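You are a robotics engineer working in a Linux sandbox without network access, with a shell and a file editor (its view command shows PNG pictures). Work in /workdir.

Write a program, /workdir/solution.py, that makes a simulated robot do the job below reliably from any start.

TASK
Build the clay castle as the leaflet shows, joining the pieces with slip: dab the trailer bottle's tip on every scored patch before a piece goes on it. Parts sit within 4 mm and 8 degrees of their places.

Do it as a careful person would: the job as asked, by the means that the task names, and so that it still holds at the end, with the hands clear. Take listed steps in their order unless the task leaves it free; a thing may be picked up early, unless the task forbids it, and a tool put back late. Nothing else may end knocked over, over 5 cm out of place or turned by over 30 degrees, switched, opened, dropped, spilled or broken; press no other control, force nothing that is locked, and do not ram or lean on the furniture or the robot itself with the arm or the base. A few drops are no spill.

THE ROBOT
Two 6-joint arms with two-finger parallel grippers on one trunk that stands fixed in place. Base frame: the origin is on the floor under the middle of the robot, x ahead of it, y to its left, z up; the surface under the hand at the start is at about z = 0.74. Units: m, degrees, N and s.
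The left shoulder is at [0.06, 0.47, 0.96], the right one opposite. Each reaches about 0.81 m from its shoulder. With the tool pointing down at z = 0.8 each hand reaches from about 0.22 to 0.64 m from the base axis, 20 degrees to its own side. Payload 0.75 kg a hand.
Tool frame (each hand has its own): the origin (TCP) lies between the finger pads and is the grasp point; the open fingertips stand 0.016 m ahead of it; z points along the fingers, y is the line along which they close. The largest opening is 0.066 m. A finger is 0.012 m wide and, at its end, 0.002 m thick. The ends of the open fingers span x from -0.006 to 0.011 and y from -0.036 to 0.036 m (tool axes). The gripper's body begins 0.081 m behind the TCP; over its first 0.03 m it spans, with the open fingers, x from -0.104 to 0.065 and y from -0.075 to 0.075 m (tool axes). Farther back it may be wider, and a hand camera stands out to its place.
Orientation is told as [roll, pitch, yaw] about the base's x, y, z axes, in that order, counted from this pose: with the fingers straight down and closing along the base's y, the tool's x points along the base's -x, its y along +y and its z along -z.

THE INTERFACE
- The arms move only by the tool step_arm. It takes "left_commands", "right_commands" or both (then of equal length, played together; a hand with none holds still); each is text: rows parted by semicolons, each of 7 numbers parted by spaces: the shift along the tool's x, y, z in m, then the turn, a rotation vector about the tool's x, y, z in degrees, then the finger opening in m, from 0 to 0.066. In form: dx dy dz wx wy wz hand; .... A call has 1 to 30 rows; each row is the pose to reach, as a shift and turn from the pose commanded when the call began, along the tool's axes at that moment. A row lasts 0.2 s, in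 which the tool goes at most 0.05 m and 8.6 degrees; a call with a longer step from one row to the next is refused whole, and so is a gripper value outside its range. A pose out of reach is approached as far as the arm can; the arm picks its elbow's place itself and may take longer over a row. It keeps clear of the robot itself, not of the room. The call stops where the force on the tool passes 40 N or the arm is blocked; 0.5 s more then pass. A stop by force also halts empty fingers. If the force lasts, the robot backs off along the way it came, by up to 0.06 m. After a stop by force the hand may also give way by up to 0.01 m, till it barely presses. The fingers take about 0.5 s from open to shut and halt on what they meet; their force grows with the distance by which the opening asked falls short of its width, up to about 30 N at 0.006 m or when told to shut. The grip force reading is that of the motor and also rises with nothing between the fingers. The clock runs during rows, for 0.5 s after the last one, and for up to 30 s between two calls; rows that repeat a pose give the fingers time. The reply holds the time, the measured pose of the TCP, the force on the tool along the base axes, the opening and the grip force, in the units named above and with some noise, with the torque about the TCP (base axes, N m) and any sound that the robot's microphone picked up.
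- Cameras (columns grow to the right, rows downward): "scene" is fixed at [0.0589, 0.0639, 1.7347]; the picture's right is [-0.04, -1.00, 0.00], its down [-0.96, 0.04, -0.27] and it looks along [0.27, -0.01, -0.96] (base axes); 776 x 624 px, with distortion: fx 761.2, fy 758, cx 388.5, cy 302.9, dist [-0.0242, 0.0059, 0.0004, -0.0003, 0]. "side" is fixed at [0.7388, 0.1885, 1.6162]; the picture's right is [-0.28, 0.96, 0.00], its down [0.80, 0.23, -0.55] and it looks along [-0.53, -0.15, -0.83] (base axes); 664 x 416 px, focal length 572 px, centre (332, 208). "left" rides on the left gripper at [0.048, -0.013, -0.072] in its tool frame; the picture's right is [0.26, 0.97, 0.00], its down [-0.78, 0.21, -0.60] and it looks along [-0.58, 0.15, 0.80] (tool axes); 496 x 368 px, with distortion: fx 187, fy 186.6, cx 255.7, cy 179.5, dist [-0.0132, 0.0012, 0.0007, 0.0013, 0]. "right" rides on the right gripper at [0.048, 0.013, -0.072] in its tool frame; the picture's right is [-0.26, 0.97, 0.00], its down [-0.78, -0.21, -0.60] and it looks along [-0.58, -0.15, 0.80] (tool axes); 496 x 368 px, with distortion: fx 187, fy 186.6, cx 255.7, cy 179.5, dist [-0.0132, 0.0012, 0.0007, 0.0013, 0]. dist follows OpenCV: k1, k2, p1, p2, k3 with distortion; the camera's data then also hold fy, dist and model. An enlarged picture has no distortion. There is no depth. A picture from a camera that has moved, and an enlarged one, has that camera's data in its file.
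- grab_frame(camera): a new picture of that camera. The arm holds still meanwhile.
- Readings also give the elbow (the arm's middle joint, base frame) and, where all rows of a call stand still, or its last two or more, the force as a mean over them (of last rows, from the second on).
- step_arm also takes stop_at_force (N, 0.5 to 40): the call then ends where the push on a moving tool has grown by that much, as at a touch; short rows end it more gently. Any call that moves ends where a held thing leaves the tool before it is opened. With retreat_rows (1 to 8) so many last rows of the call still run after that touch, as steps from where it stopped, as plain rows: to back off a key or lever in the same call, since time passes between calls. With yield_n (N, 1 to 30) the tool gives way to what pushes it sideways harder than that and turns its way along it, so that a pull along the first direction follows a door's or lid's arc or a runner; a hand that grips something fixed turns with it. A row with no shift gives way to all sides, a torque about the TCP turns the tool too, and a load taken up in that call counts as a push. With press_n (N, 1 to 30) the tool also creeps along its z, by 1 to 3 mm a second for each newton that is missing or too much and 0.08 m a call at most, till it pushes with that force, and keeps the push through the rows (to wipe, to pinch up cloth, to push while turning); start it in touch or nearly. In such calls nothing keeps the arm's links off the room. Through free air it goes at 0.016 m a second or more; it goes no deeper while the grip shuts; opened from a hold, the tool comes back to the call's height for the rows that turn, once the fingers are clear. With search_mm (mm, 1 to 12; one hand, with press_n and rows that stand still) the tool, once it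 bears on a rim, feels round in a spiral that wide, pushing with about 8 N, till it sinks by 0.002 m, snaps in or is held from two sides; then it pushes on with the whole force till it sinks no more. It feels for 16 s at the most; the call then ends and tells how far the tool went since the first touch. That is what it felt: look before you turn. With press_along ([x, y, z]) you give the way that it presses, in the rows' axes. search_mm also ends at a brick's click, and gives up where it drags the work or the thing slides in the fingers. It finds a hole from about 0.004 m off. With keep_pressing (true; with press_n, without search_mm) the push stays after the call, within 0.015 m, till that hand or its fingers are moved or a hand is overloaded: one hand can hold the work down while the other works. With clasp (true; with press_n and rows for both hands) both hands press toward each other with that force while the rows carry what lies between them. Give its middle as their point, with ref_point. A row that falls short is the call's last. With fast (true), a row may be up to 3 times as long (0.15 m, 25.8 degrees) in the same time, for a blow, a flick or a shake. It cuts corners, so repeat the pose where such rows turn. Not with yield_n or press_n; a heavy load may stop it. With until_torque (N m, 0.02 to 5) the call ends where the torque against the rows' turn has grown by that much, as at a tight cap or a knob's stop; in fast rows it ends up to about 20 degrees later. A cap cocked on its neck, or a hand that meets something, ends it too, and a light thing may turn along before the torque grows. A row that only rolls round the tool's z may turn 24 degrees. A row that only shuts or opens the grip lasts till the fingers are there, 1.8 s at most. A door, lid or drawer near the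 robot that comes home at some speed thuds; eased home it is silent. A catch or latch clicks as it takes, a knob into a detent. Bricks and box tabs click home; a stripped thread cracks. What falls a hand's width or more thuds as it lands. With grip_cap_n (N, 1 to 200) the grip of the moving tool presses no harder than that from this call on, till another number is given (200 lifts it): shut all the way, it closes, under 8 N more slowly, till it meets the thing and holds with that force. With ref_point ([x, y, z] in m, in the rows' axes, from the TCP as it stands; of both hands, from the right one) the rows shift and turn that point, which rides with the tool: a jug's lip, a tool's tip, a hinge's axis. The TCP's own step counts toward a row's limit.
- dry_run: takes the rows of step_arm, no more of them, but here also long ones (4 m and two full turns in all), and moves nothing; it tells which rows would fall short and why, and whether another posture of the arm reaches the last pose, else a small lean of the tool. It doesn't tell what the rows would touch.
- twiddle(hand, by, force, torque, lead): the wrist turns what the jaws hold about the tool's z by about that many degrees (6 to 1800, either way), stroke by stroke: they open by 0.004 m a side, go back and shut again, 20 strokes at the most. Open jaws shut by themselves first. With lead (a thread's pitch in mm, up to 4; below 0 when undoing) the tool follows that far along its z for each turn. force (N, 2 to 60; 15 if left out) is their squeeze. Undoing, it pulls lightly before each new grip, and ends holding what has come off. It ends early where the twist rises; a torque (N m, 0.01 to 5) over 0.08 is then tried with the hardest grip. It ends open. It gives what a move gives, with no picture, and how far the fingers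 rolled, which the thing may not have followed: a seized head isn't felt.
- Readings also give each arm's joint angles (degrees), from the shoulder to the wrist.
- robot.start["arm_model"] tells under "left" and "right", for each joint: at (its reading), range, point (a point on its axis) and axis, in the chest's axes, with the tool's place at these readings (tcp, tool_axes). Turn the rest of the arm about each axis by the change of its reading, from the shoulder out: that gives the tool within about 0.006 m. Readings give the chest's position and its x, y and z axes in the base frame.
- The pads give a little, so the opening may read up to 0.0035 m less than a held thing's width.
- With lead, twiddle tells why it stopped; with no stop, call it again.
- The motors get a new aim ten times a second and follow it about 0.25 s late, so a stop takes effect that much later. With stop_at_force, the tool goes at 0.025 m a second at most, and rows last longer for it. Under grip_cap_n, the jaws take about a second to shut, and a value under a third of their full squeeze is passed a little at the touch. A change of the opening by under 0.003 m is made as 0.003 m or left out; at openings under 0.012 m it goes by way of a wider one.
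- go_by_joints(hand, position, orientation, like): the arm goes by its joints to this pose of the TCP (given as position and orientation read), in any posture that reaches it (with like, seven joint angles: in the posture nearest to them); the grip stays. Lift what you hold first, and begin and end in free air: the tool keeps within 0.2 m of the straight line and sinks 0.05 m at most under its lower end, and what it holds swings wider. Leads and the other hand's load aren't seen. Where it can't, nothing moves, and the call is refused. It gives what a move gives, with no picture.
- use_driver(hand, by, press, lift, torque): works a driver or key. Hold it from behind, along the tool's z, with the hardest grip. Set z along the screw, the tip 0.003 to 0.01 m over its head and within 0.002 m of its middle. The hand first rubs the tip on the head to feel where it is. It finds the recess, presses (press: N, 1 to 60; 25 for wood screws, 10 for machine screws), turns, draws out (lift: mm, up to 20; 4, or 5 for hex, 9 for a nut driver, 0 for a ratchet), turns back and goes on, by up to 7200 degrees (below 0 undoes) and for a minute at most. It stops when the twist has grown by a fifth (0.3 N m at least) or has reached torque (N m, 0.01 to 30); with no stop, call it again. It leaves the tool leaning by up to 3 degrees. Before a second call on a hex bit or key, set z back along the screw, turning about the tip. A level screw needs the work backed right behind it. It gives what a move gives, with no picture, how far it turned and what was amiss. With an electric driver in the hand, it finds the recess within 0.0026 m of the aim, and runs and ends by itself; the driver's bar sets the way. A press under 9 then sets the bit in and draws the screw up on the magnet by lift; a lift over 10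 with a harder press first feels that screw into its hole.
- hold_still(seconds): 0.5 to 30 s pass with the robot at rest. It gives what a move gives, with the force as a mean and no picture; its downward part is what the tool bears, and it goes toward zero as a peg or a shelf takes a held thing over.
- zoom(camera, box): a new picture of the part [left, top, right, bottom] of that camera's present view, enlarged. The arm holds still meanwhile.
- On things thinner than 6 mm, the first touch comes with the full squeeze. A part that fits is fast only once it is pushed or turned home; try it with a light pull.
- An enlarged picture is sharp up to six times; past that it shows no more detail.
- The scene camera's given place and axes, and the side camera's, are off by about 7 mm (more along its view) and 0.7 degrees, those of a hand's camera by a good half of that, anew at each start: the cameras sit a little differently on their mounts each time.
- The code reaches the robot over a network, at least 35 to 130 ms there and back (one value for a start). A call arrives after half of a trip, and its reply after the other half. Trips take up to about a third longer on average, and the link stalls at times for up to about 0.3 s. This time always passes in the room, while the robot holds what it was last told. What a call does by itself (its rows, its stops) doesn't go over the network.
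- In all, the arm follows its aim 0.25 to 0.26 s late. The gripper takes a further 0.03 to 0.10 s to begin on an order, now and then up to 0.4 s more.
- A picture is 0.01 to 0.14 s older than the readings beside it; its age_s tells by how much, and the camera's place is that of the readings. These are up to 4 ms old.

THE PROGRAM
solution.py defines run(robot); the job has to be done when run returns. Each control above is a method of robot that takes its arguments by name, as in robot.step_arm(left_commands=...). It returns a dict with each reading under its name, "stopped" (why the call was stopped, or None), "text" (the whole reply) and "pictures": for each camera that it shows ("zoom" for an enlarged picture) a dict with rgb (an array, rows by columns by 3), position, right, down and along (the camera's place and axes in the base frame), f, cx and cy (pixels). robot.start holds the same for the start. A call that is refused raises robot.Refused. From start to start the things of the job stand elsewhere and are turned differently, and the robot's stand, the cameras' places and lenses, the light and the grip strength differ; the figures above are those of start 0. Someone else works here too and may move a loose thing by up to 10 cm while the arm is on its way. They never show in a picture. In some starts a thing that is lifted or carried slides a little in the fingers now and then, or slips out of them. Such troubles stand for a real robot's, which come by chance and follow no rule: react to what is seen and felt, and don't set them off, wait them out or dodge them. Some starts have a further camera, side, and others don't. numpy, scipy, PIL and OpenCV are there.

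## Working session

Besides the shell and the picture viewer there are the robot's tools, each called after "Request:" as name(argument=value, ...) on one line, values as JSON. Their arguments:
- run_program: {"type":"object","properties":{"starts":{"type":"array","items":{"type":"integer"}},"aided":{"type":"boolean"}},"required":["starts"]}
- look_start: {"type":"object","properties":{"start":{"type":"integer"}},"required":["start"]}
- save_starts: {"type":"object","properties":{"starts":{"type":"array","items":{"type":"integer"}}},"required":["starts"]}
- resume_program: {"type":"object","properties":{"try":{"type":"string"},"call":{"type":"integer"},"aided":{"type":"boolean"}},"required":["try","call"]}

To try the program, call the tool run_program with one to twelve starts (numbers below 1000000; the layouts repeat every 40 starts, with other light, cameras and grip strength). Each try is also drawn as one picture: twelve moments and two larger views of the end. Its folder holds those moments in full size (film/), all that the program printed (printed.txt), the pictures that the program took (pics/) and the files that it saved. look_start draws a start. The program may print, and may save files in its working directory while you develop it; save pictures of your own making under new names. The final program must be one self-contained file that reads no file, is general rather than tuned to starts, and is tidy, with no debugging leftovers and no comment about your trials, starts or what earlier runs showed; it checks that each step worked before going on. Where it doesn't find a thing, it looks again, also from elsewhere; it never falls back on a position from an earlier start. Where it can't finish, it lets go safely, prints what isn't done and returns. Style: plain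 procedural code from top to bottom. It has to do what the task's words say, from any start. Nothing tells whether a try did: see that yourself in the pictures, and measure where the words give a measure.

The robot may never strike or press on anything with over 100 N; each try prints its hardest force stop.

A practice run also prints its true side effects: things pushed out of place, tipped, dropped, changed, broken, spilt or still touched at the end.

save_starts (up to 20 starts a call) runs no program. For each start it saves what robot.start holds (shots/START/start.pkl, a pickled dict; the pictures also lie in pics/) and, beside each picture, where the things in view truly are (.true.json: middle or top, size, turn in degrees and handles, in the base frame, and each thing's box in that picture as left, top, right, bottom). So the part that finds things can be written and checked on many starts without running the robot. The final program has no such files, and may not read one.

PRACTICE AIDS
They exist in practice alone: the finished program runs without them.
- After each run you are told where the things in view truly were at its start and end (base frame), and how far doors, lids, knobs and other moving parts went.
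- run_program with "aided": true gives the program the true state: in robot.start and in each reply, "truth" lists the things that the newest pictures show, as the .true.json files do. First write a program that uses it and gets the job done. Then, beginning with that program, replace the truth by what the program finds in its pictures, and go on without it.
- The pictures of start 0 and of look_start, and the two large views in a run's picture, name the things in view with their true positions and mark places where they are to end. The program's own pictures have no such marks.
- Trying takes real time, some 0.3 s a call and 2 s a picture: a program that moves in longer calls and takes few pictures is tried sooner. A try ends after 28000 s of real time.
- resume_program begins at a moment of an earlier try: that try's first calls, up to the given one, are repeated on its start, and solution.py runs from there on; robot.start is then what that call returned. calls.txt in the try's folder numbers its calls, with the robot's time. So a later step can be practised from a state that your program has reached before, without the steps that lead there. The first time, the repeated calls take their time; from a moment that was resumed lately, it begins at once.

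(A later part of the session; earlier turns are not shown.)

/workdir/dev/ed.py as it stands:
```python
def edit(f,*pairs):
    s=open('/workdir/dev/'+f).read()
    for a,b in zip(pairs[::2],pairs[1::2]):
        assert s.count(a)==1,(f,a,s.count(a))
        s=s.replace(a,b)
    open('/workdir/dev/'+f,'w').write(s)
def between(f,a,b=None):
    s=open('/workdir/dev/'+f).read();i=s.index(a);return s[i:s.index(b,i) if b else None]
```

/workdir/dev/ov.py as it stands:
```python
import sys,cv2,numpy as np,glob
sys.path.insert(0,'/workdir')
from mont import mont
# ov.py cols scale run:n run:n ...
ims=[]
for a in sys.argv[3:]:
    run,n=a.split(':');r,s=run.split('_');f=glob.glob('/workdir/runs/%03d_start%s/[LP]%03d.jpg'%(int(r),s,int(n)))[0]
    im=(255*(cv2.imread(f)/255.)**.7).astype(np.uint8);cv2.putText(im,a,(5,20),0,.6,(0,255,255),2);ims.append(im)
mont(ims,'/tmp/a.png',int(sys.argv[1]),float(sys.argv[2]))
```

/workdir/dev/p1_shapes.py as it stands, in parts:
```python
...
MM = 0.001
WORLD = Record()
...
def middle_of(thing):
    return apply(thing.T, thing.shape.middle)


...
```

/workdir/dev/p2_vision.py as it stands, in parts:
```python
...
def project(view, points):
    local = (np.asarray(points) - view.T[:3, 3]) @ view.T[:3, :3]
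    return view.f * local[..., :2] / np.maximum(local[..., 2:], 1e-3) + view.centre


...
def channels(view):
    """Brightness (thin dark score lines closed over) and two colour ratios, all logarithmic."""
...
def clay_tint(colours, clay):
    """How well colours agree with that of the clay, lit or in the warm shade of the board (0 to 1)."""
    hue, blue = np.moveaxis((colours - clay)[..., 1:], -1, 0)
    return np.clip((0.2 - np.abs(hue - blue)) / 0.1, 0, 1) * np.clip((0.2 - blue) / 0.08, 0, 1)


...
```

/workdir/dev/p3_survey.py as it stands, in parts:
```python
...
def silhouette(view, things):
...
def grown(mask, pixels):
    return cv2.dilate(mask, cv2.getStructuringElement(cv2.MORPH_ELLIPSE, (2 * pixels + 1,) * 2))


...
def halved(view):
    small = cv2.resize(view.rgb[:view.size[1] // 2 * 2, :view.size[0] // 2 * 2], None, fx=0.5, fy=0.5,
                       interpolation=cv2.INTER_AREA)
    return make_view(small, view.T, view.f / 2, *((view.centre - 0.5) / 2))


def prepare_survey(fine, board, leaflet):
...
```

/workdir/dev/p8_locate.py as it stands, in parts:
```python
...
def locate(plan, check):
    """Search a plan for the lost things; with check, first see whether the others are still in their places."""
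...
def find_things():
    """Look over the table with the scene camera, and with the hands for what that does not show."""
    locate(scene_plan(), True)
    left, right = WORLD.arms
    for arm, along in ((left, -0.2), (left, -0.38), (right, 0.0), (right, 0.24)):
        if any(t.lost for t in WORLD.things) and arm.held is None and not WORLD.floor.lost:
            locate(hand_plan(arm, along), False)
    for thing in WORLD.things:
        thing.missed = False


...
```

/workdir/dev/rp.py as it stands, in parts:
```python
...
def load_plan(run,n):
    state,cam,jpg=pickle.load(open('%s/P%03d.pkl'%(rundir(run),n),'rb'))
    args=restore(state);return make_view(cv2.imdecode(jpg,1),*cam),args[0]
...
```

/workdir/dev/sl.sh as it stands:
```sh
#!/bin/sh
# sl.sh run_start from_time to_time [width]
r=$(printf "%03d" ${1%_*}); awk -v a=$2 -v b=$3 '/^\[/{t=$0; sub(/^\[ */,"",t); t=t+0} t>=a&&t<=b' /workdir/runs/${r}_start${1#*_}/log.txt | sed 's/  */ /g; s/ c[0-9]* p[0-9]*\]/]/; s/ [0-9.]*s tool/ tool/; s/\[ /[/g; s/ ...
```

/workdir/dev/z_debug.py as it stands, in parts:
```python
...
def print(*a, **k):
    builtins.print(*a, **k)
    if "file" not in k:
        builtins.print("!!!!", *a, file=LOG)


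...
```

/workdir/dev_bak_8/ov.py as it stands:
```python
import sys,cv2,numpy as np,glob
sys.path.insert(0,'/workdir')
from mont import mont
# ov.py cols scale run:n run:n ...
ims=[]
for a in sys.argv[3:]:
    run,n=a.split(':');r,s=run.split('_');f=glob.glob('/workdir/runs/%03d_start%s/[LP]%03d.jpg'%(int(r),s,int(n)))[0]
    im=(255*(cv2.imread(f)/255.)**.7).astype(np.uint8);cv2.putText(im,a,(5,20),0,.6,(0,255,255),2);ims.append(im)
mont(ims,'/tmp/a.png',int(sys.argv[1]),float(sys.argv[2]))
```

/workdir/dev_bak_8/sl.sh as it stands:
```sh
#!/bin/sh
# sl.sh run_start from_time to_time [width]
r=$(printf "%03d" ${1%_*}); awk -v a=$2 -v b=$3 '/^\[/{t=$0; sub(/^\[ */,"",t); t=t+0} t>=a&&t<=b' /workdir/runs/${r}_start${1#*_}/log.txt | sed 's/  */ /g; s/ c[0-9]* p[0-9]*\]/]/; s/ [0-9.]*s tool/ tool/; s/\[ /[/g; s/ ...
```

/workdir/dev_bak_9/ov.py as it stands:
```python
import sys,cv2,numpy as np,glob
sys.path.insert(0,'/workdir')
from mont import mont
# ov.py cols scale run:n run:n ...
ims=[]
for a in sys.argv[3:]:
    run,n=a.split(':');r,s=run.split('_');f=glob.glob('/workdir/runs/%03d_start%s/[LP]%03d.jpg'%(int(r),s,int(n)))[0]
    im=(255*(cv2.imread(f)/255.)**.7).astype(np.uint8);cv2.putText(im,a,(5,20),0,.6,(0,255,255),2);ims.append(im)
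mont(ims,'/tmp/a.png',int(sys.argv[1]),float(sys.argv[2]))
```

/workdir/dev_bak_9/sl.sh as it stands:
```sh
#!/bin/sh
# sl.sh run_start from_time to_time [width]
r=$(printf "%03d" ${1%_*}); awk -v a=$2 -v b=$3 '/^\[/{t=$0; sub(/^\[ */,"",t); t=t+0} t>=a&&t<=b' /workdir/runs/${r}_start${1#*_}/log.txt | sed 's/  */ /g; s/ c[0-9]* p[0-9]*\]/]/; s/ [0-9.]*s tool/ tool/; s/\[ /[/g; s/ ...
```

View /tmp/a.png

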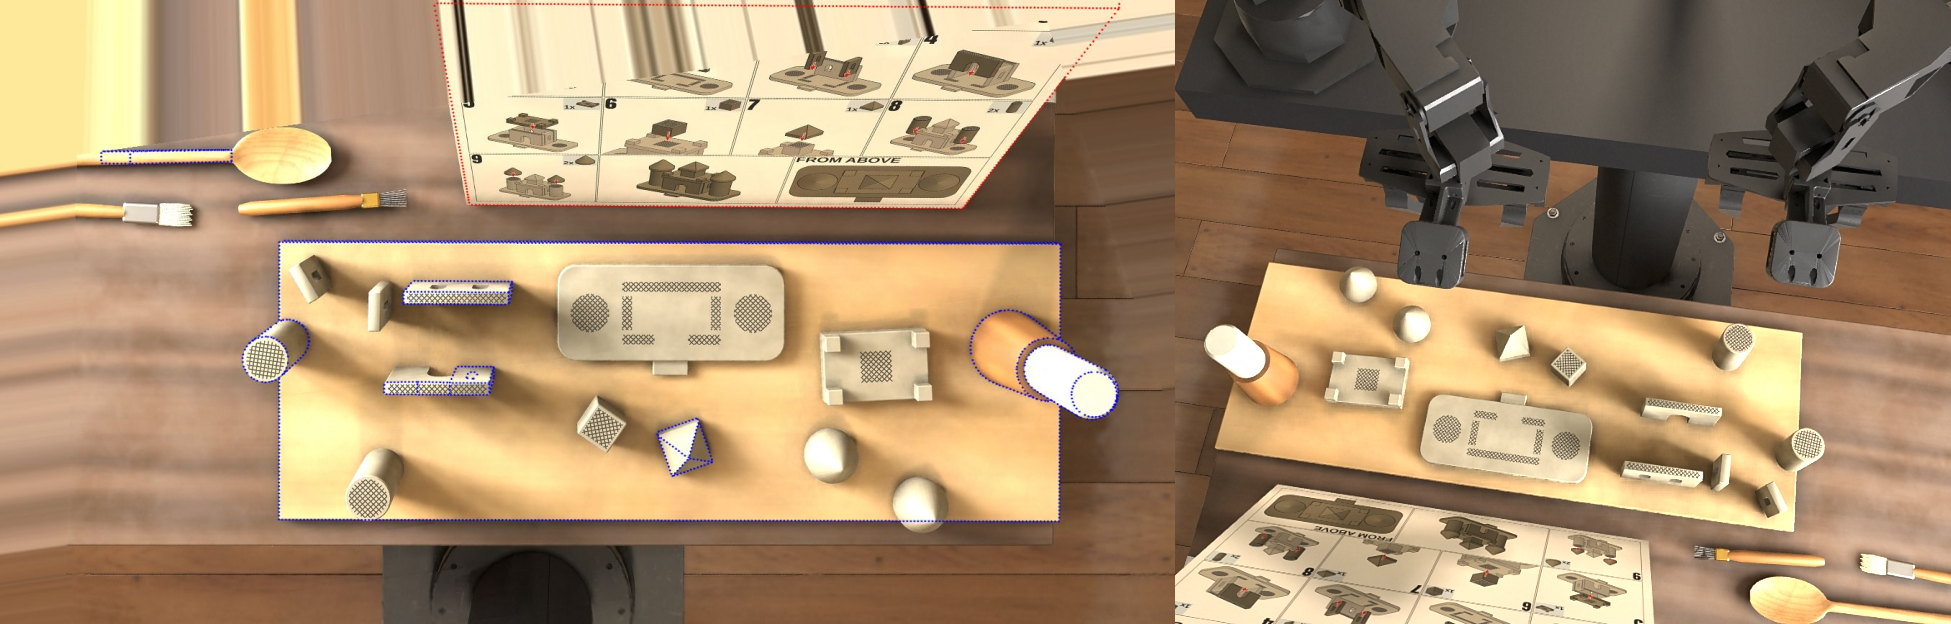

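```bash
cd /workdir/dev; sed -n '/^def tile_boxes/,$p' p3_survey.py | sed -n '12,260p'; sed -n '/^def channels/,/^def /p' p2_vision.py
```

```text
        pixels = pixels[~((pixels >= corner) & (pixels <= corner + size)).all(1)]
    return boxes


def silhouette(view, things):
    mask = np.zeros(view.size[::-1], np.uint8)
    for thing in things:
        for part in thing.shape.parts:
            hull = cv2.convexHull(np.round(8 * project(view, apply(thing.T, part.corners))).astype(np.int32))
            cv2.fillConvexPoly(mask, hull, 1, shift=3)
    return mask


def grown(mask, pixels):
    return cv2.dilate(mask, cv2.getStructuringElement(cv2.MORPH_ELLIPSE, (2 * pixels + 1,) * 2))


def clay_map(view, board):
    """How much each pixel of a plan view has the colour of lit clay rather than that of the board around it
    (0 to 1); the castle's floor is the sample."""
    colours, inside = cv2.GaussianBlur(channels(view), (0, 0), 1.0), silhouette(view, [board]) > 0
    lit = inside & (colours[..., 0] > np.median(colours[inside, 0]) - 0.4)
    clay = np.median(colours[lit & (colours[..., 1] > np.percentile(colours[lit, 1], 94))], 0)
    bright, hue = np.moveaxis(colours - clay, -1, 0)[:2]
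    wood = inside & (hue < -0.13)
    around = cv2.GaussianBlur(hue * wood, (0, 0), 9) / (cv2.GaussianBlur(np.float32(wood), (0, 0), 9) + 1e-3)
    least = np.where(grown(np.uint8(wood), 4), np.clip(around + 0.06, -0.34, -0.17), -0.34)
    return (clay_tint(colours, clay) * np.clip((hue - least) / np.maximum(-0.1 - least, 0.1), 0, 1)
            * np.clip((bright + 1.0) / 0.3, 0, 1))


def off_board(board, point):
    """How far a point lies outside the board's outline (below 0: inside)."""
    return (np.abs(apply(inverse(board.T), point)[:2]) - board.shape.corners.max(0)[:2]).max()


def resting(kind, R, view, pixel, board):
    """The thing turned by R with its middle at this pixel and its lowest corner on the ground."""
    shape = SHAPES[kind]
    drop = -((shape.corners - shape.middle) @ R[2]).min()
    z = drop + (BOARD_Z if off_board(board, onto_level(view, pixel, BOARD_Z + drop)) < 0 else TABLE_Z)
    return body(kind, pose(R, onto_level(view, pixel, z) - R @ shape.middle))


def lying_faces(kind):
    """The turns from upright that lay a thing flat in another way."""
    side, end, over = rot_x(90 * DEG), rot_y(90 * DEG), rot_x(180 * DEG)
    if "wall" in kind:
        return [side, end]
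    return {"roof": [over, side], "cone": [rot_x(124 * DEG)], "spire": [rot_x(126 * DEG)]}.get(kind, [side])


def attitudes(kind, how):
    """Turns that cover the ways a thing can be "upright", "lying" flat or "leaning"."""
    shape = SHAPES[kind]
    if how == "upright":
        count = int(2 * np.pi * max(shape.radius, 0.03) / (5 * MM) / shape.turns) if shape.turns else 1
        return [rot_z(2 * np.pi * k / count / max(shape.turns, 1)) for k in range(count)]
    box = kind not in ("roof", "spire", "cone", "bottle")
    if how == "lying":
        return [rot_z(yaw * DEG) @ R for R in lying_faces(kind) for yaw in range(0, 180 if box else 360, 9)
                if kind != "turret"]
    steepest = 45 if kind == "turret" else 90 if box else 135 if kind in ("spire", "cone") else 180
    tilts = np.arange(15, steepest + 1, 15)
    rolls = {0: [0], 2: [0, 25, 65, 90, 115, 155], 4: [0, 30, 60]}[shape.turns]
    return [rot_z(yaw * DEG) @ rot_x(tilt * DEG) @ rot_z(roll * DEG) for tilt in tilts for roll in rolls
            for yaw in range(0, 180 if box and tilt == 90 else 360, 12)]


def seat_spread(thing, shift_mm, turn_deg):
    """How a thing can be off: along its support if it stands flat, else in any way."""
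    if thing.flat:
        return spread([shift_mm, shift_mm, 0.15], [0.15, 0.15, turn_deg])
    return spread([shift_mm] * 3, [turn_deg] * 3)


def candidates(survey, kind, seed, how):
    """The best fitting poses of one kind of thing near a pixel of the coarse plan."""
    coarse, shape = survey.coarse, SHAPES[kind]
    reach = int(0.7 * shape.radius / COARSE) + 4
    step = 1 if how == "upright" and reach < 40 else 2
    shifts = np.mgrid[-reach:reach + 1:step, -reach:reach + 1:step].reshape(2, -1).T.astype(np.float32)
    shifts = shifts[np.hypot(*shifts.T) <= reach]
    maps, rough, inner = edge_maps(coarse, 2), [], inner_points(shape, 40)
    for R in attitudes(kind, how):
        thing = resting(kind, R, coarse, seed, survey.board)
        _, pixels, normals = edge_points(coarse, thing, max(4, 0.12 * shape.radius / COARSE), plain=True)
        if len(pixels) > 8:
            inside = project(coarse, apply(thing.T, inner)).astype(np.float32)
            score = look_up(maps, direction_layer(normals), pixels[:, 0] + shifts[:, :1],
                            pixels[:, 1] + shifts[:, 1:]).mean(1)
            if "stand" not in kind:
                score += 0.4 * look_up(survey.clay[None], 0, inside[:, 0] + shifts[:, :1],
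                                       inside[:, 1] + shifts[:, 1:]).mean(1)
            for _ in range(1 if how == "leaning" else 2):
                rough.append((score.max(), R, seed + shifts[score.argmax()]))
                score[np.hypot(*(shifts - shifts[score.argmax()]).T) < 4] = 0
    found = []
    for _, R, pixel in sorted(rough, key=lambda r: -r[0])[:12 if how == "leaning" else 8 if "wall" in kind else 4]:
        thing = resting(kind, R, coarse, pixel, survey.board)
        thing.flat = how != "leaning"
        judge(survey, thing, seat_spread(thing, 2.0, 6.0))
        found.append(thing)
    return found


def judge(survey, thing, factor):
    """Fit a thing to the fine plan; score it by its edges and by how well it covers a clay-coloured area."""
    view = cropped(survey.fine, middle_of(thing), thing.shape.radius + 0.02, FINE)
    fit(view, [thing], [freedom([thing], factor)], [PLATFORM], survey.things, step=3)
    mask = silhouette(survey.coarse, [thing])
    x, y, width, height = cv2.boundingRect(mask)
    part = np.s_[max(y - 12, 0):y + height + 12, max(x - 12, 0):x + width + 12]
    mask, clay, rest = mask[part], survey.clay[part], survey.explained[part] == 0
    covered = clay[mask > 0].sum()
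    beside = clay[(grown(mask, 8) > grown(mask, 1)) & rest].sum()
    colour = 0.4 * covered / max(mask.sum(), 1) + 0.3 * covered / max(covered + 2 * beside, 1)
    on_table = apply(inverse(survey.board.T), middle_of(thing))[1] > -0.125
    thing.score = on_table * (thing.match * thing.seen / (thing.seen + 8) + (0.6 if "stand" in thing.kind else colour))


def halved(view):
    small = cv2.resize(view.rgb[:view.size[1] // 2 * 2, :view.size[0] // 2 * 2], None, fx=0.5, fy=0.5,
                       interpolation=cv2.INTER_AREA)
    return make_view(small, view.T, view.f / 2, *((view.centre - 0.5) / 2))


def prepare_survey(fine, board, leaflet):
    coarse = halved(fine)
    worked = body("board", board.T)
    worked.shape = solid([block((-520, 420), (-145, 225), (0, 9))])
    barred = grown(silhouette(coarse, [leaflet]), 2) | (1 - silhouette(coarse, [worked]))
    return Record(fine=fine, coarse=coarse, board=board, clay=clay_map(coarse, board), barred=barred,
                  explained=barred, things=[])


def accept(survey, thing):
    survey.things.append(thing)
    survey.explained = survey.explained | grown(silhouette(survey.coarse, [thing]), 2)


def seeds_of(survey):
    """Pixels in the clay-coloured areas that no thing explains yet, each with the size of its area."""
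    mask = ((survey.clay > 0.5) & (survey.explained == 0)).astype(np.uint8)
    count, labels, stats, middles = cv2.connectedComponentsWithStats(cv2.morphologyEx(
        cv2.morphologyEx(mask, cv2.MORPH_CLOSE, np.ones((3, 3), np.uint8)), cv2.MORPH_OPEN, np.ones((4, 4), np.uint8)))
    seeds = []
    for label in range(1, count):
        area = stats[label, cv2.CC_STAT_AREA] * COARSE ** 2
        if area > 1.6e-4:
            seeds.append((middles[label], area))
            depth = cv2.distanceTransform((labels == label).astype(np.uint8), cv2.DIST_L2, 3)
            for _ in range(min(int(area / 12e-4), 4)):
                cv2.circle(depth, tuple(int(n) for n in seeds[-1][0]), int(max(depth.max(), 0.022 / COARSE)), 0, -1)
                if depth.max() > 3:
                    seeds.append((np.array(cv2.minMaxLoc(depth)[3], float), area))
    return seeds


def likelihood(survey, thing, how):
    """Things mostly stand on the board, seldom lie far from it, and hardly where a close look found nothing."""
    outside = off_board(survey.board, middle_of(thing))
    inland = outside < -0.025
    refuted = sum(0.05 + 0.07 * (kind == thing.kind) for kind, point in WORLD.refuted
                  if np.linalg.norm(point - middle_of(thing)) < 0.03)
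    return (0.1 * (how == "upright" and inland) - (how == "leaning") * (0.05 + 0.15 * inland)
            - 3 * max(outside - 0.05, 0) - min(refuted, 0.3))


def detect(survey, missing, seeds=None):
    """Look for the missing kinds: first for clear cases that stand, then in any attitude. Gives the things found."""
    found, missing, tried = [], list(missing), {}
    for ways, enough in ((["upright"], 1.15), (["upright", "lying"], 1.1), (["upright", "lying", "leaning"], 1.1),
                         (["upright", "lying", "leaning"], 0.85)):
        pool = []
        for (seed, area), kind, how in itertools.product(seeds or seeds_of(survey), sorted(set(missing)), ways):
            if area > 0.2 * SHAPES[kind].radius ** 2 and (how == "upright" or "stand" not in kind and kind != "floor"):
                key = (*seed.astype(int) // 3, kind, how)
                if key not in tried:
                    tried[key] = candidates(survey, kind, seed, how)
                    for thing in tried[key]:
                        thing.score += likelihood(survey, thing, how)
                pool += tried[key]
        claimed = survey.explained > survey.barred
        for thing in sorted(pool, key=lambda t: -t.score - 3 * t.shape.radius):
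            mask = silhouette(survey.coarse, [thing])
            if thing.kind not in missing or thing.score < enough or not mask.any() or claimed[mask > 0].mean() > 0.45:
                continue
            claimed |= grown(mask, 2) > 0
            if "leaning" in ways or off_board(survey.board, middle_of(thing)) < -0.015 or thing.score > enough + 0.3:
                accept(survey, thing)
                missing.remove(thing.kind)
                found.append(thing)
                thing.rivals = [t.T for t in sorted(pool, key=lambda t: -t.score) if t.kind == thing.kind
                                and np.linalg.norm(middle_of(t) - middle_of(thing)) < 0.02][:6]
    return found
def channels(view):
    """Brightness (thin dark score lines closed over) and two colour ratios, all logarithmic."""
    if view.channels is None:
        light = np.log(view.rgb.astype(np.float32) + 10)
        red, green, blue = light.transpose(2, 0, 1)
        bright = cv2.morphologyEx((red + green + blue) / 3, cv2.MORPH_CLOSE, np.ones((3, 3), np.uint8))
        view.channels = np.dstack([cv2.GaussianBlur(bright, (0, 0), 0.6),
                                   cv2.GaussianBlur(3.0 * (green - red), (0, 0), 0.9),
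                                   cv2.GaussianBlur(1.5 * (blue - green), (0, 0), 0.9)])
    return view.channels


def clay_tint(colours, clay):
```

```bash
cd /workdir/dev; sed -n '/^def clay_tint/,/^def /p' p2_vision.py; cat > /tmp/t.py <<'E'
exec(open('/workdir/dev/rp.py').read())
plan,check=load_plan('054_start4041',1)
s=prepare_survey(plan,WORLD.board,WORLD.leaflet)
v=s.coarse;c=cv2.GaussianBlur(channels(v),(0,0),1.0)
inside=silhouette(v,[WORLD.board])>0
lit = inside & (c[..., 0] > np.median(c[inside, 0]) - 0.4)
print('clay',np.median(c[lit & (c[..., 1] > np.percentile(c[lit, 1], 94))], 0),'board',np.median(c[inside],0))
for name,p in (('floor',(.526,-.135,.758)),('roof',(.47,-.306,.758)),('board mid',(.46,-.22,.748)),('board left',(.45,.17,.748)),('board r',(.56,-.32,.748))):
    u=project(v,np.array(p)).astype(int);print(name,v.rgb[u[1],u[0]],c[u[1],u[0]].round(2))
g=lambda a:cv2.cvtColor(np.uint8(np.clip(a,0,1)*255),cv2.COLOR_GRAY2BGR)
cv2.imwrite('/tmp/a.png',np.vstack([np.hstack([v.rgb[...,::-1],g(s.clay)]),np.hstack([g(c[...,1]+0.9),g(c[...,2]+0.8)])]))
E
python3 /tmp/t.py
```

```text
def clay_tint(colours, clay):
    """How well colours agree with that of the clay, lit or in the warm shade of the board (0 to 1)."""
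    hue, blue = np.moveaxis((colours - clay)[..., 1:], -1, 0)
    return np.clip((0.2 - np.abs(hue - blue)) / 0.1, 0, 1) * np.clip((0.2 - blue) / 0.08, 0, 1)


def edge_maps(view, blur):
clay [ 5.487 -0.018 -0.255] board [ 5.277 -0.585 -0.549]
floor [235 215 178] [ 5.38 -0.25 -0.27]
roof [230 206 166] [ 5.34 -0.3  -0.31]
board mid [254 222 147] [ 5.36 -0.41 -0.58]
board left [254 244 167] [ 5.43 -0.12 -0.55]
board r [254 206 139] [ 5.32 -0.6  -0.56]
```

View /tmp/a.png

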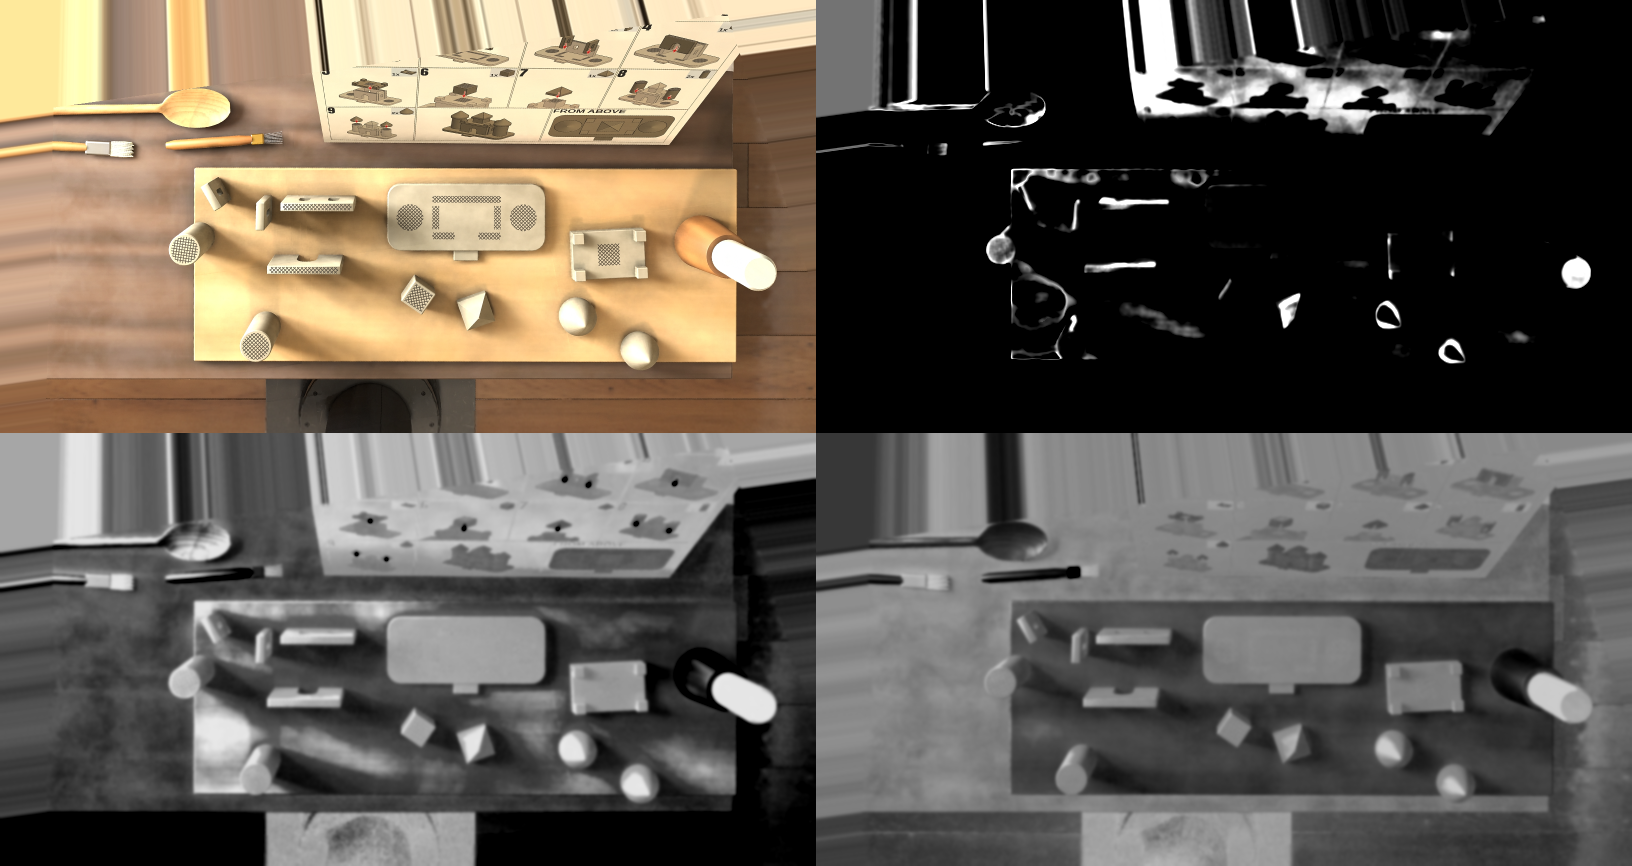

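```bash
cd /workdir/dev; sed -n '/^def paint/,/^def /p' p3_survey.py; ls ../runs/054_start4041/pics | head -14 | tr '\n' ' '; python3 - <<'E'
import glob,cv2,numpy as np
for f in sorted(glob.glob('/workdir/runs/054_start4041/pics/*.png'))[:14]:
    a=cv2.imread(f); print(f[-16:],a.shape,(a[...,2]>250).mean().round(3),np.percentile(a[...,2],[50,90]))
E
ls ../plans | wc -l; cat dettest.py | head -40
```

```text
def paint(target, source, like=None):
    """Draw a view into another from the same place; with like, at that picture's exposure."""
    warp = lens_of(target) @ target.T[:3, :3].T @ source.T[:3, :3] @ np.linalg.inv(lens_of(source))
    size = tuple(int(n) for n in target.size)
    rgb = cv2.warpPerspective(source.rgb, warp, size, borderMode=cv2.BORDER_REPLICATE)
    if like is None:
        target.rgb = rgb
        return
    inside = cv2.warpPerspective(np.full(source.rgb.shape[:2], 255, np.uint8), warp, size) == 255
    x, y, width, height = cv2.boundingRect(inside.astype(np.uint8))
    if width:
        part = np.s_[y:y + height, x:x + width]
        mask = inside[part][..., None]
        wanted, got = (cv2.blur(((image[part] + 1.0) * mask).astype(np.float32), (41, 41)) for image in (like, rgb))
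        np.copyto(target.rgb[part], np.clip(rgb[part] * wanted / np.maximum(got, 1e-3), 0, 255), "unsafe", mask)


def find_board(picture):
000_left.json 000_left.png 000_right.json 000_right.png 000_scene.json 000_scene.png 000_side.json 000_side.png 006_scene.json 006_scene.png 007_zoom.json 007_zoom.png 008_zoom.json 008_zoom.png ics/000_left.png (368, 496, 3) 0.011 [ 84. 194.]
cs/000_right.png (368, 496, 3) 0.0 [ 61. 143.]
cs/000_scene.png (624, 776, 3) 0.135 [131. 254.]
ics/000_side.png (416, 664, 3) 0.007 [ 76. 206.]
cs/006_scene.png (624, 776, 3) 0.154 [133. 255.]
ics/007_zoom.png (628, 776, 3) 0.21 [178. 255.]
ics/008_zoom.png (628, 776, 3) 0.402 [216. 255.]
ics/009_zoom.png (628, 776, 3) 0.2 [199. 255.]
ics/010_zoom.png (628, 776, 3) 0.296 [214. 255.]
ics/011_zoom.png (628, 776, 3) 0.17 [174. 255.]
ics/012_zoom.png (628, 776, 3) 0.181 [182. 255.]
ics/013_zoom.png (628, 776, 3) 0.191 [181. 255.]
ics/014_zoom.png (628, 776, 3) 0.177 [182. 255.]
cs/015_scene.png (624, 776, 3) 0.147 [131. 255.]
49
exec(open('/workdir/dev/rp.py').read())
TA=json.load(open('/workdir/truth_all.json'))
def test(s):
    plan,b,l,lay=cached_plan(s);WORLD.board,WORLD.leaflet,WORLD.refuted,WORLD.arms=b,l,[],[]
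    WORLD.things=[body(k,np.eye(4)) for k in ("floor","stand","bottle",*LONG_WALLS,"roof","turret","spire",*2*["short wall","tower","cone"])]
    for t in WORLD.things: t.lost=True
    WORLD.floor,WORLD.stand,WORLD.bottle,*WORLD.pieces=WORLD.things
    t0=time.time();sc={}
    global accept
    def accept(sv,t): sc[id(t)]=(t.kind,round(float(t.score),2));_acc(sv,t)
    locate(plan,True)
    TB=truth_bodies(TA[str(lay)],True);fl=[t for t in TB if t.kind=='floor'][0]
    off=middle_of(WORLD.floor)-fl.c;off[2]=0;bad=[]
    for t in WORLD.things:
        c=[x for x in TB if outline_kind(x)==outline_kind(t)]
        if not c: continue
        C=corners_of(t);m=(C.min(0)+C.max(0))/2-off;x=min(c,key=lambda x:np.linalg.norm(x.c-m));e=np.linalg.norm(x.c-m)
        if t.lost or e>.009 or (x.tilt>3 and t.flat and t.kind!='turret'): bad.append((t.kind,'LOST' if t.lost else round(e*1000),x.tilt,round(tilt_of(t.T)/DEG)))
    print(s,'%.0fs'%(time.time()-t0),bad,'low',sorted(sc.values(),key=lambda v:v[1])[:2],flush=True)
_acc=accept
if __name__=='__main__':
    from multiprocessing import Pool
    Pool(2).map(test,[int(a) for a in sys.argv[1:]] or sorted(int(f[:-4]) for f in os.listdir('/workdir/plans')),1)
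```

```bash
cd /workdir/dev; cat > claytest.py <<'E'
exec(open('/workdir/dev/rp.py').read())
old=clay_map
def new(view, board):
    colours, inside = cv2.GaussianBlur(channels(view), (0, 0), 1.0), silhouette(view, [board]) > 0
    lit = inside & (colours[..., 0] > np.median(colours[inside, 0]) - 0.4)
    clipped, excess = view.rgb[..., 0] > 248, colours[..., 1] - colours[..., 2]
    colours[..., 1] -= clipped * np.maximum(excess - np.percentile(excess[lit & ~clipped], 40), 0)
    clay = np.median(colours[lit & (colours[..., 1] > np.percentile(colours[lit, 1], 94))], 0)
    bright, hue = np.moveaxis(colours - clay, -1, 0)[:2]
    wood = inside & (hue < -0.13)
    around = cv2.GaussianBlur(hue * wood, (0, 0), 9) / (cv2.GaussianBlur(np.float32(wood), (0, 0), 9) + 1e-3)
    least = np.where(grown(np.uint8(wood), 4), np.clip(around + 0.06, -0.34, -0.17), -0.34)
    return (clay_tint(colours, clay) * np.clip((hue - least) / np.maximum(-0.1 - least, 0.1), 0, 1)
            * np.clip((bright + 1.0) / 0.3, 0, 1))
rows=[];seen=set()
for f in sorted(glob.glob('/workdir/runs/0[45]*/P001.pkl'),reverse=True):
    run=f.split('/')[3]
    if run[4:] in seen: continue
    seen.add(run[4:])
    try: plan,_=load_plan(run,1)
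    except Exception as e: continue
    v=halved(plan);b=WORLD.board;inside=silhouette(v,[b])>0
    o,n=old(v,b),new(v,b)
    rows.append(((v.rgb[...,0]>248)[inside].mean(),(v.rgb[...,1]>248)[inside].mean(),o[inside].mean(),n[inside].mean(),run,v.rgb[...,::-1],o,n))
rows.sort(key=lambda r:-r[0]);print(len(rows))
for r in rows[:10]: print('%.2f %.2f old %.3f new %.3f %s'%r[:5])
print('area old',np.percentile([r[2] for r in rows],[0,2,10,50,90,100]).round(3),'new',np.percentile([r[3] for r in rows],[0,2,10,50,90,100]).round(3))
g=lambda a:cv2.cvtColor(np.uint8(np.clip(a,0,1)*255),cv2.COLOR_GRAY2BGR)
cv2.imwrite('/tmp/a.png',np.vstack([cv2.resize(np.hstack([x[120:400,100:800] for x in (r[5],g(r[6]),g(r[7]))]),(1260,168),interpolation=cv2.INTER_AREA) for r in rows[:4]]))
E
python3 claytest.py
```

```text
64
0.39 0.05 old 0.035 new 0.191 054_start4041
0.18 0.01 old 0.202 new 0.193 041_start55
0.01 0.01 old 0.188 new 0.188 040_start108
0.01 0.00 old 0.208 new 0.208 041_start145
0.01 0.00 old 0.182 new 0.181 040_start107
0.00 0.00 old 0.188 new 0.188 054_start4050
0.00 0.00 old 0.200 new 0.200 049_start4031
0.00 0.00 old 0.190 new 0.190 042_start2018
0.00 0.00 old 0.180 new 0.180 054_start4049
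0.00 0.00 old 0.187 new 0.187 048_start3021
area old [0.035 0.164 0.175 0.187 0.2   0.208] new [0.164 0.167 0.178 0.187 0.199 0.208]
```

View /tmp/a.png

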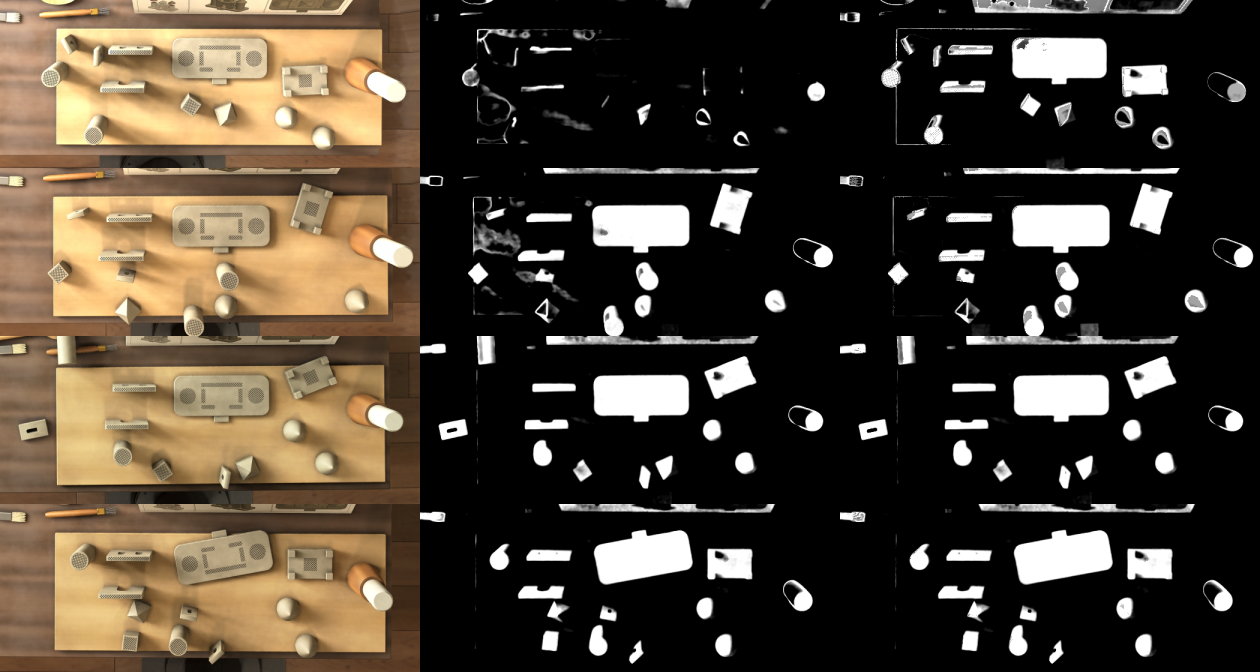

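```bash
cd /workdir/dev; cat > /tmp/e.py <<'E'
from ed import *
edit('p3_survey.py','''    clay = np.median(colours[lit & (colours[..., 1] >''','''    clipped, redness = view.rgb[..., 0] > 248, colours[..., 2] - colours[..., 1]  # Glare cuts the wood's red short.
    colours[..., 1] -= clipped * np.maximum(np.median(redness[lit & ~clipped]) - redness, 0)
    clay = np.median(colours[lit & (colours[..., 1] >''')
edit('p8_locate.py','''        if any(t.lost for t in WORLD.things) and arm.held is None and not WORLD.floor.lost:
''','''        if any(t.lost for t in WORLD.things) and left.held is None and right.held is None:
            for piece in WORLD.pieces * WORLD.floor.lost:  # Without the floor, the clay's colour was only a guess.
                piece.lost = True
''')
E
PYTHONPATH=. python3 /tmp/e.py; cat > /tmp/t.py <<'E'
exec(open('/workdir/dev/rp.py').read())
for run in ('054_start4041','041_start55'):
    plan,check=load_plan(run,1);locate(plan,check)
    print(run,[(t.kind,'LOST' if t.lost else (middle_of(t)/MM).round().astype(int).tolist(),int(t.flat)) for t in WORLD.things])
E
python3 /tmp/t.py; git diff 2>/dev/null | head -0; sed -n '/^def find_things/,/^def /p' p8_locate.py; grep -n "P[0-9]\|pick tower\|!!!!" ../runs/054_start4068/log.txt | cut -c1-200
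```

```text
054_start4041 [('floor', [524, -136, 753], 1), ('stand', [500, -422, 786], 1), ('bottle', [500, -422, 829], 0), ('window wall', [550, 39, 775], 1), ('window wall', [478, 54, 775], 1), ('roof', [486, -307, 757], 1), ('turret', [439, -78, 762], 1), ('spire', [417, -148, 765], 1), ('short wall', [539, 104, 775], 1), ('tower', [396, 106, 783], 1), ('cone', [410, -272, 768], 1), ('short wall', [561, 160, 775], 1), ('tower', [504, 186, 783], 0), ('cone', [368, -347, 768], 1)]
041_start55 [('floor', [456, -12, 753], 1), ('stand', [432, -298, 786], 1), ('bottle', [432, -298, 829], 0), ('window wall', [482, 163, 775], 1), ('window wall', [410, 178, 775], 1), ('roof', [495, -188, 757], 1), ('turret', [375, 302, 762], 1), ('spire', [297, 170, 765], 1), ('short wall', [372, 171, 775], 1), ('tower', [372, -20, 783], 1), ('cone', [313, -278, 768], 1), ('short wall', [490, 262, 775], 1), ('tower', [288, 44, 783], 0), ('cone', [303, -21, 768], 1)]
def find_things():
    """Look over the table with the scene camera, and with the hands for what that does not show."""
    locate(scene_plan(), True)
    left, right = WORLD.arms
    for arm, along in ((left, -0.2), (left, -0.38), (right, 0.0), (right, 0.24)):
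        if any(t.lost for t in WORLD.things) and left.held is None and right.held is None:
            for piece in WORLD.pieces * WORLD.floor.lost:  # Without the floor, the clay's colour was only a guess.
                piece.lost = True
            locate(hand_plan(arm, along), False)
    for thing in WORLD.things:
        thing.missed = False


def bottle_is_home():
2:[    9 c12 p8] P1 36.2s lost [] tipped [('bottle', 0), ('short wall', 71), ('tower', 81)] unknown ['window wall', 'window wall', 'turret', 'short wall', 'tower']
283:[  599 c315 p99] pick tower left tilt 10 at [493.  285.2 773. ] cost 6.9 
361:[  772 c401 p122] pick tower left tilt 10 at [320.2 178.2 748. ] cost 0.1 
383:[  816 c422 p128] pick tower right tilt 30 at [285.3  93.  765.9] cost 3.2 
```

```bash
cd /workdir/dev; cat tooltrace.py | head -20; sh sl.sh 54_4068 598 618 170; grep -l "scoring tool was" ../runs/*/printed.txt 2>/dev/null | head; ls ../runs/054_start4068 | grep -v "^[LPW][0-9]" | head
```

```text
import pickle,glob,sys
for run in sys.argv[2:]:
    last=None;out=[]
    for f in sorted(glob.glob('/workdir/runs/%s/L*.pkl'%run)):
        tr=pickle.load(open(f,'rb'))[3]
        for t in tr:
            if sys.argv[1] in t['name']:
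                v=(t['centre'],t['yaw'],t['tilt'])
                if v!=last: out.append('%s %s %d/%d'%(f[-7:-4],' '.join('%.0f'%(c*1000) for c in v[0]),v[1],v[2]))
                last=v
    print(run,' | '.join(out[:14]))
[599] L90 r q0.65 h tool[-0.3 0.3 0.][0 -0.1 -0.] floor(878,0.67,0.66)[0.3 -0.4 -0.][0 0. 0.1]
[599] seats true-mine win -0.7 0.3 sho 0.2 -0.2 sho -0.2 -0.4 gat -0.7 -0.8 roo 0.5 -0.1 tur -0.4 -0.1
[599] ROUND ['spire', 'tower', 'tower']
[599] pick tower left tilt 10 at [493. 285.2 773.] cost 6.9 
[610] miss [1.2 -0.3 -0.2][-0.2 -0.2 -0.1] F [0.6, 0.4, 1.8]
[610] L91 l q0.93 h tool[0. 0.3 -0.2][0. -0.2 0.2] tower(164,0.95,0.84)[-0.3 -0.1 1.7][-0.1 0.2 -0.6]
[612] miss [-0.1 0.6 -1.5][-0.2 0 0.1] F [2.1, 0.0, 0.2]
[614] fingers 0.0 -> 34.8
[617] put_down tower on board
Wend.pkl
calls.txt
end.pkl
fault.txt
film
film.png
log.txt
pics
printed.txt
solution.py
```

```bash
cd /workdir/dev; python3 tooltrace.py scoring 054_start4068 040_start108 044_start108 2>&1 | cut -c1-400; ls ../runs | grep "108\|2108\|068\|28$"; python3 ov.py 3 0.62 54_4068:91 54_4068:92 54_4068:8 54_4068:9 2>&1 | tail -1; grep -n "tower(" ../runs/054_start4068/log.txt | head -5 | cut -c1-160
```

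```text
054_start4068 002 518 259 746 -86/37 | 040 518 259 746 -86/36 | 092 521 260 746 -85/3
040_start108 002 518 259 746 -86/37 | 037 518 259 746 -86/36 | 123 523 259 746 -86/7
044_start108 001 518 259 746 -86/36
012_start28
040_start108
043_start108
044_start108
045_start2108
054_start4068
17:[   86 c38 p20] L11 l q0.85 h 0.2s tool[ 0.9 -0.9 -0.2][-0.1 -0.  0.1] tower(146,0.88,0.77)[-69.2 -3.4 14.2][-14. 176.9 -23.6]
18:[   88 c40 p21] L12 l q0.80 h 0.3s tool[ 0. -0.2 -0.1][-0. 0. -0.] tower(147,0.83,0.63)[ 0.9 -0.4 -1.3][ 4.7 0.7 -0.1]
285:[  610 c318 p100] L91 l q0.93 h 0.1s tool[ 0.  0.3 -0.2][ 0. -0.2 0.2] tower(164,0.95,0.84)[-0.3 -0.1 1.7][-0.1 0.2 -0.6]
294:[  629 c328 p102] L93 l q0.82 h 0.1s tool[-0. -0. -0.4][-0.1 -0.  0.2] tower(180,0.84,0.70)[-0.2 -0.5 0. ][ 0. 0. -0.]
363:[  782 c404 p123] L114 l q0.71 h 0.1s tool[-0.4 -0.6 0.8][ 0.2 -0.3 -0.1] tower(161,0.73,0.55)[ 0.3 -0.5 -0. ][-0.1 0.1 -0. ]
```

View /tmp/a.png

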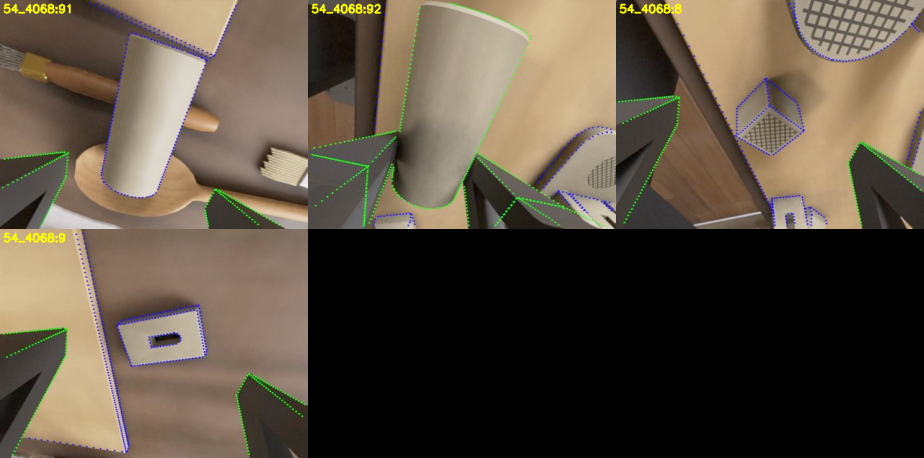

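```bash
cd /workdir/dev; python3 - <<'E'
import re,glob,numpy as np
np.set_printoptions(precision=2,suppress=True,linewidth=160)
R={}
for f in sorted(glob.glob('../runs/05[124]_*/log.txt')):
    L=[l for l in open(f) if 'seats true-mine' in l]
    if L and len(L[-1].split('true-mine')[1].split())==33:
        w=L[-1].split('true-mine')[1].split()
        for i in range(11): R.setdefault((i,w[3*i]),[]).append([float(w[3*i+1]),float(w[3*i+2])])
for k,v in R.items(): print(k,np.mean(v,0),np.std(v,0),end=' | ')
E
echo; sh sl.sh 54_4047 195 240 190 | grep -v "touch_down ->" | tail -14; for r in 4047 4050 4054; do grep "SEAT roof" ../runs/054_start$r/log.txt; done
```

```text
(0, 'win') [-0.13  0.14] [0.48 0.43] | (1, 'sho') [-0.28 -0.2 ] [0.57 0.73] | (2, 'sho') [-0.32  0.08] [0.46 0.56] | (3, 'gat') [-0.22 -0.05] [0.48 0.47] | (4, 'roo') [-0.28 -0.12] [0.34 0.48] | (5, 'tur') [-0.23  0.05] [0.54 0.5 ] | (6, 'spi') [-0.47  0.05] [0.51 0.83] | (7, 'tow') [-0.38 -0.  ] [0.46 0.67] | (8, 'tow') [-0.11  0.22] [0.41 0.5 ] | (9, 'con') [-0.06 -0.3 ] [0.46 0.61] | (10, 'con') [-0.25  0.18] [0.5  0.49] | 
[212] L34 r q0.90 h0.93 tool[-0.1 0.3 -0.3][0.1 -0.1 0.1] stand(79,0.92,0.82)[1.2 0.6 0.][0 0. -0.] held(251)[0.1 0 -0.][0.1 0. 0.2] true-mine [0.3 0. 0.9]
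[215] touch miss [0.2 -1.2 2.3][0.1 0 0.1] F [1.7, -1.2, 7.0]
[217] fingers 62.4 -> 62.7
[218] pick window wall left tilt 30 at [456.9 118.9 748.] cost 2.1 
[228] miss [0.6 -0.2 3.2][0.1 0.2 -0.2] F [0.4, 0.1, 1.0]
[228] L35 l q0.74 h tool[1. -2.2 1.8][0.2 -0.5 0.1] window wall(244,0.76,0.72)[0.9 0.4 0.][0 0.1 -0.3]
[231] miss [2. 0.1 0.4][-0.1 -0.2 0.3] F [1.0, -0.4, 1.8]
[231] L36 l q0.71 h tool[-0.7 0. 0.2][0. 0 0.] window wall(253,0.73,0.70)[-0.2 -0.1 0.][0 0. 0.]
[233] miss [0.5 0.5 0.][0.2 -0.2 0.1] F [1.2, 0.1, 1.9]
[234] fingers 0.0 -> 9.1
[236] bring_to_castle window wall
[238] L37 l q0.96 h0.69/0.68 tool[-0.2 0.1 -1.2][-0.1 0. 0.] floor(120,0.98,0.85)[0.3 0.5 -0.][0. 0. 0.1] held(308)[0 1.9 -1.1][-2. -1.8 -1.1] true-mine [0.1 0.6 1.2]
[240] miss [-1.2 -1. -1.1][0.2 0.4 -0.4] F [-0.5, 0.2, 1.2]
[240] L38 l q1.09 h0.68/0.66 tool[0. -0.1 -0.2][0 0 0.] held(304)[0.4 -0.1 0.3][0.1 -0.5 0.1] true-mine [0.3 0.7 0.9]
[  453 c259 p91]    SEAT roof off [3.4 1.9] true-mine [0.7 0.4 1.7]
[  574 c315 p96]    SEAT roof off [ 1.6 -2. ] true-mine [-0.3 -0.5  1.7]
[  476 c265 p88]    SEAT roof off [0.3 2. ] true-mine [ 0.8 -0.3  0.7]
```

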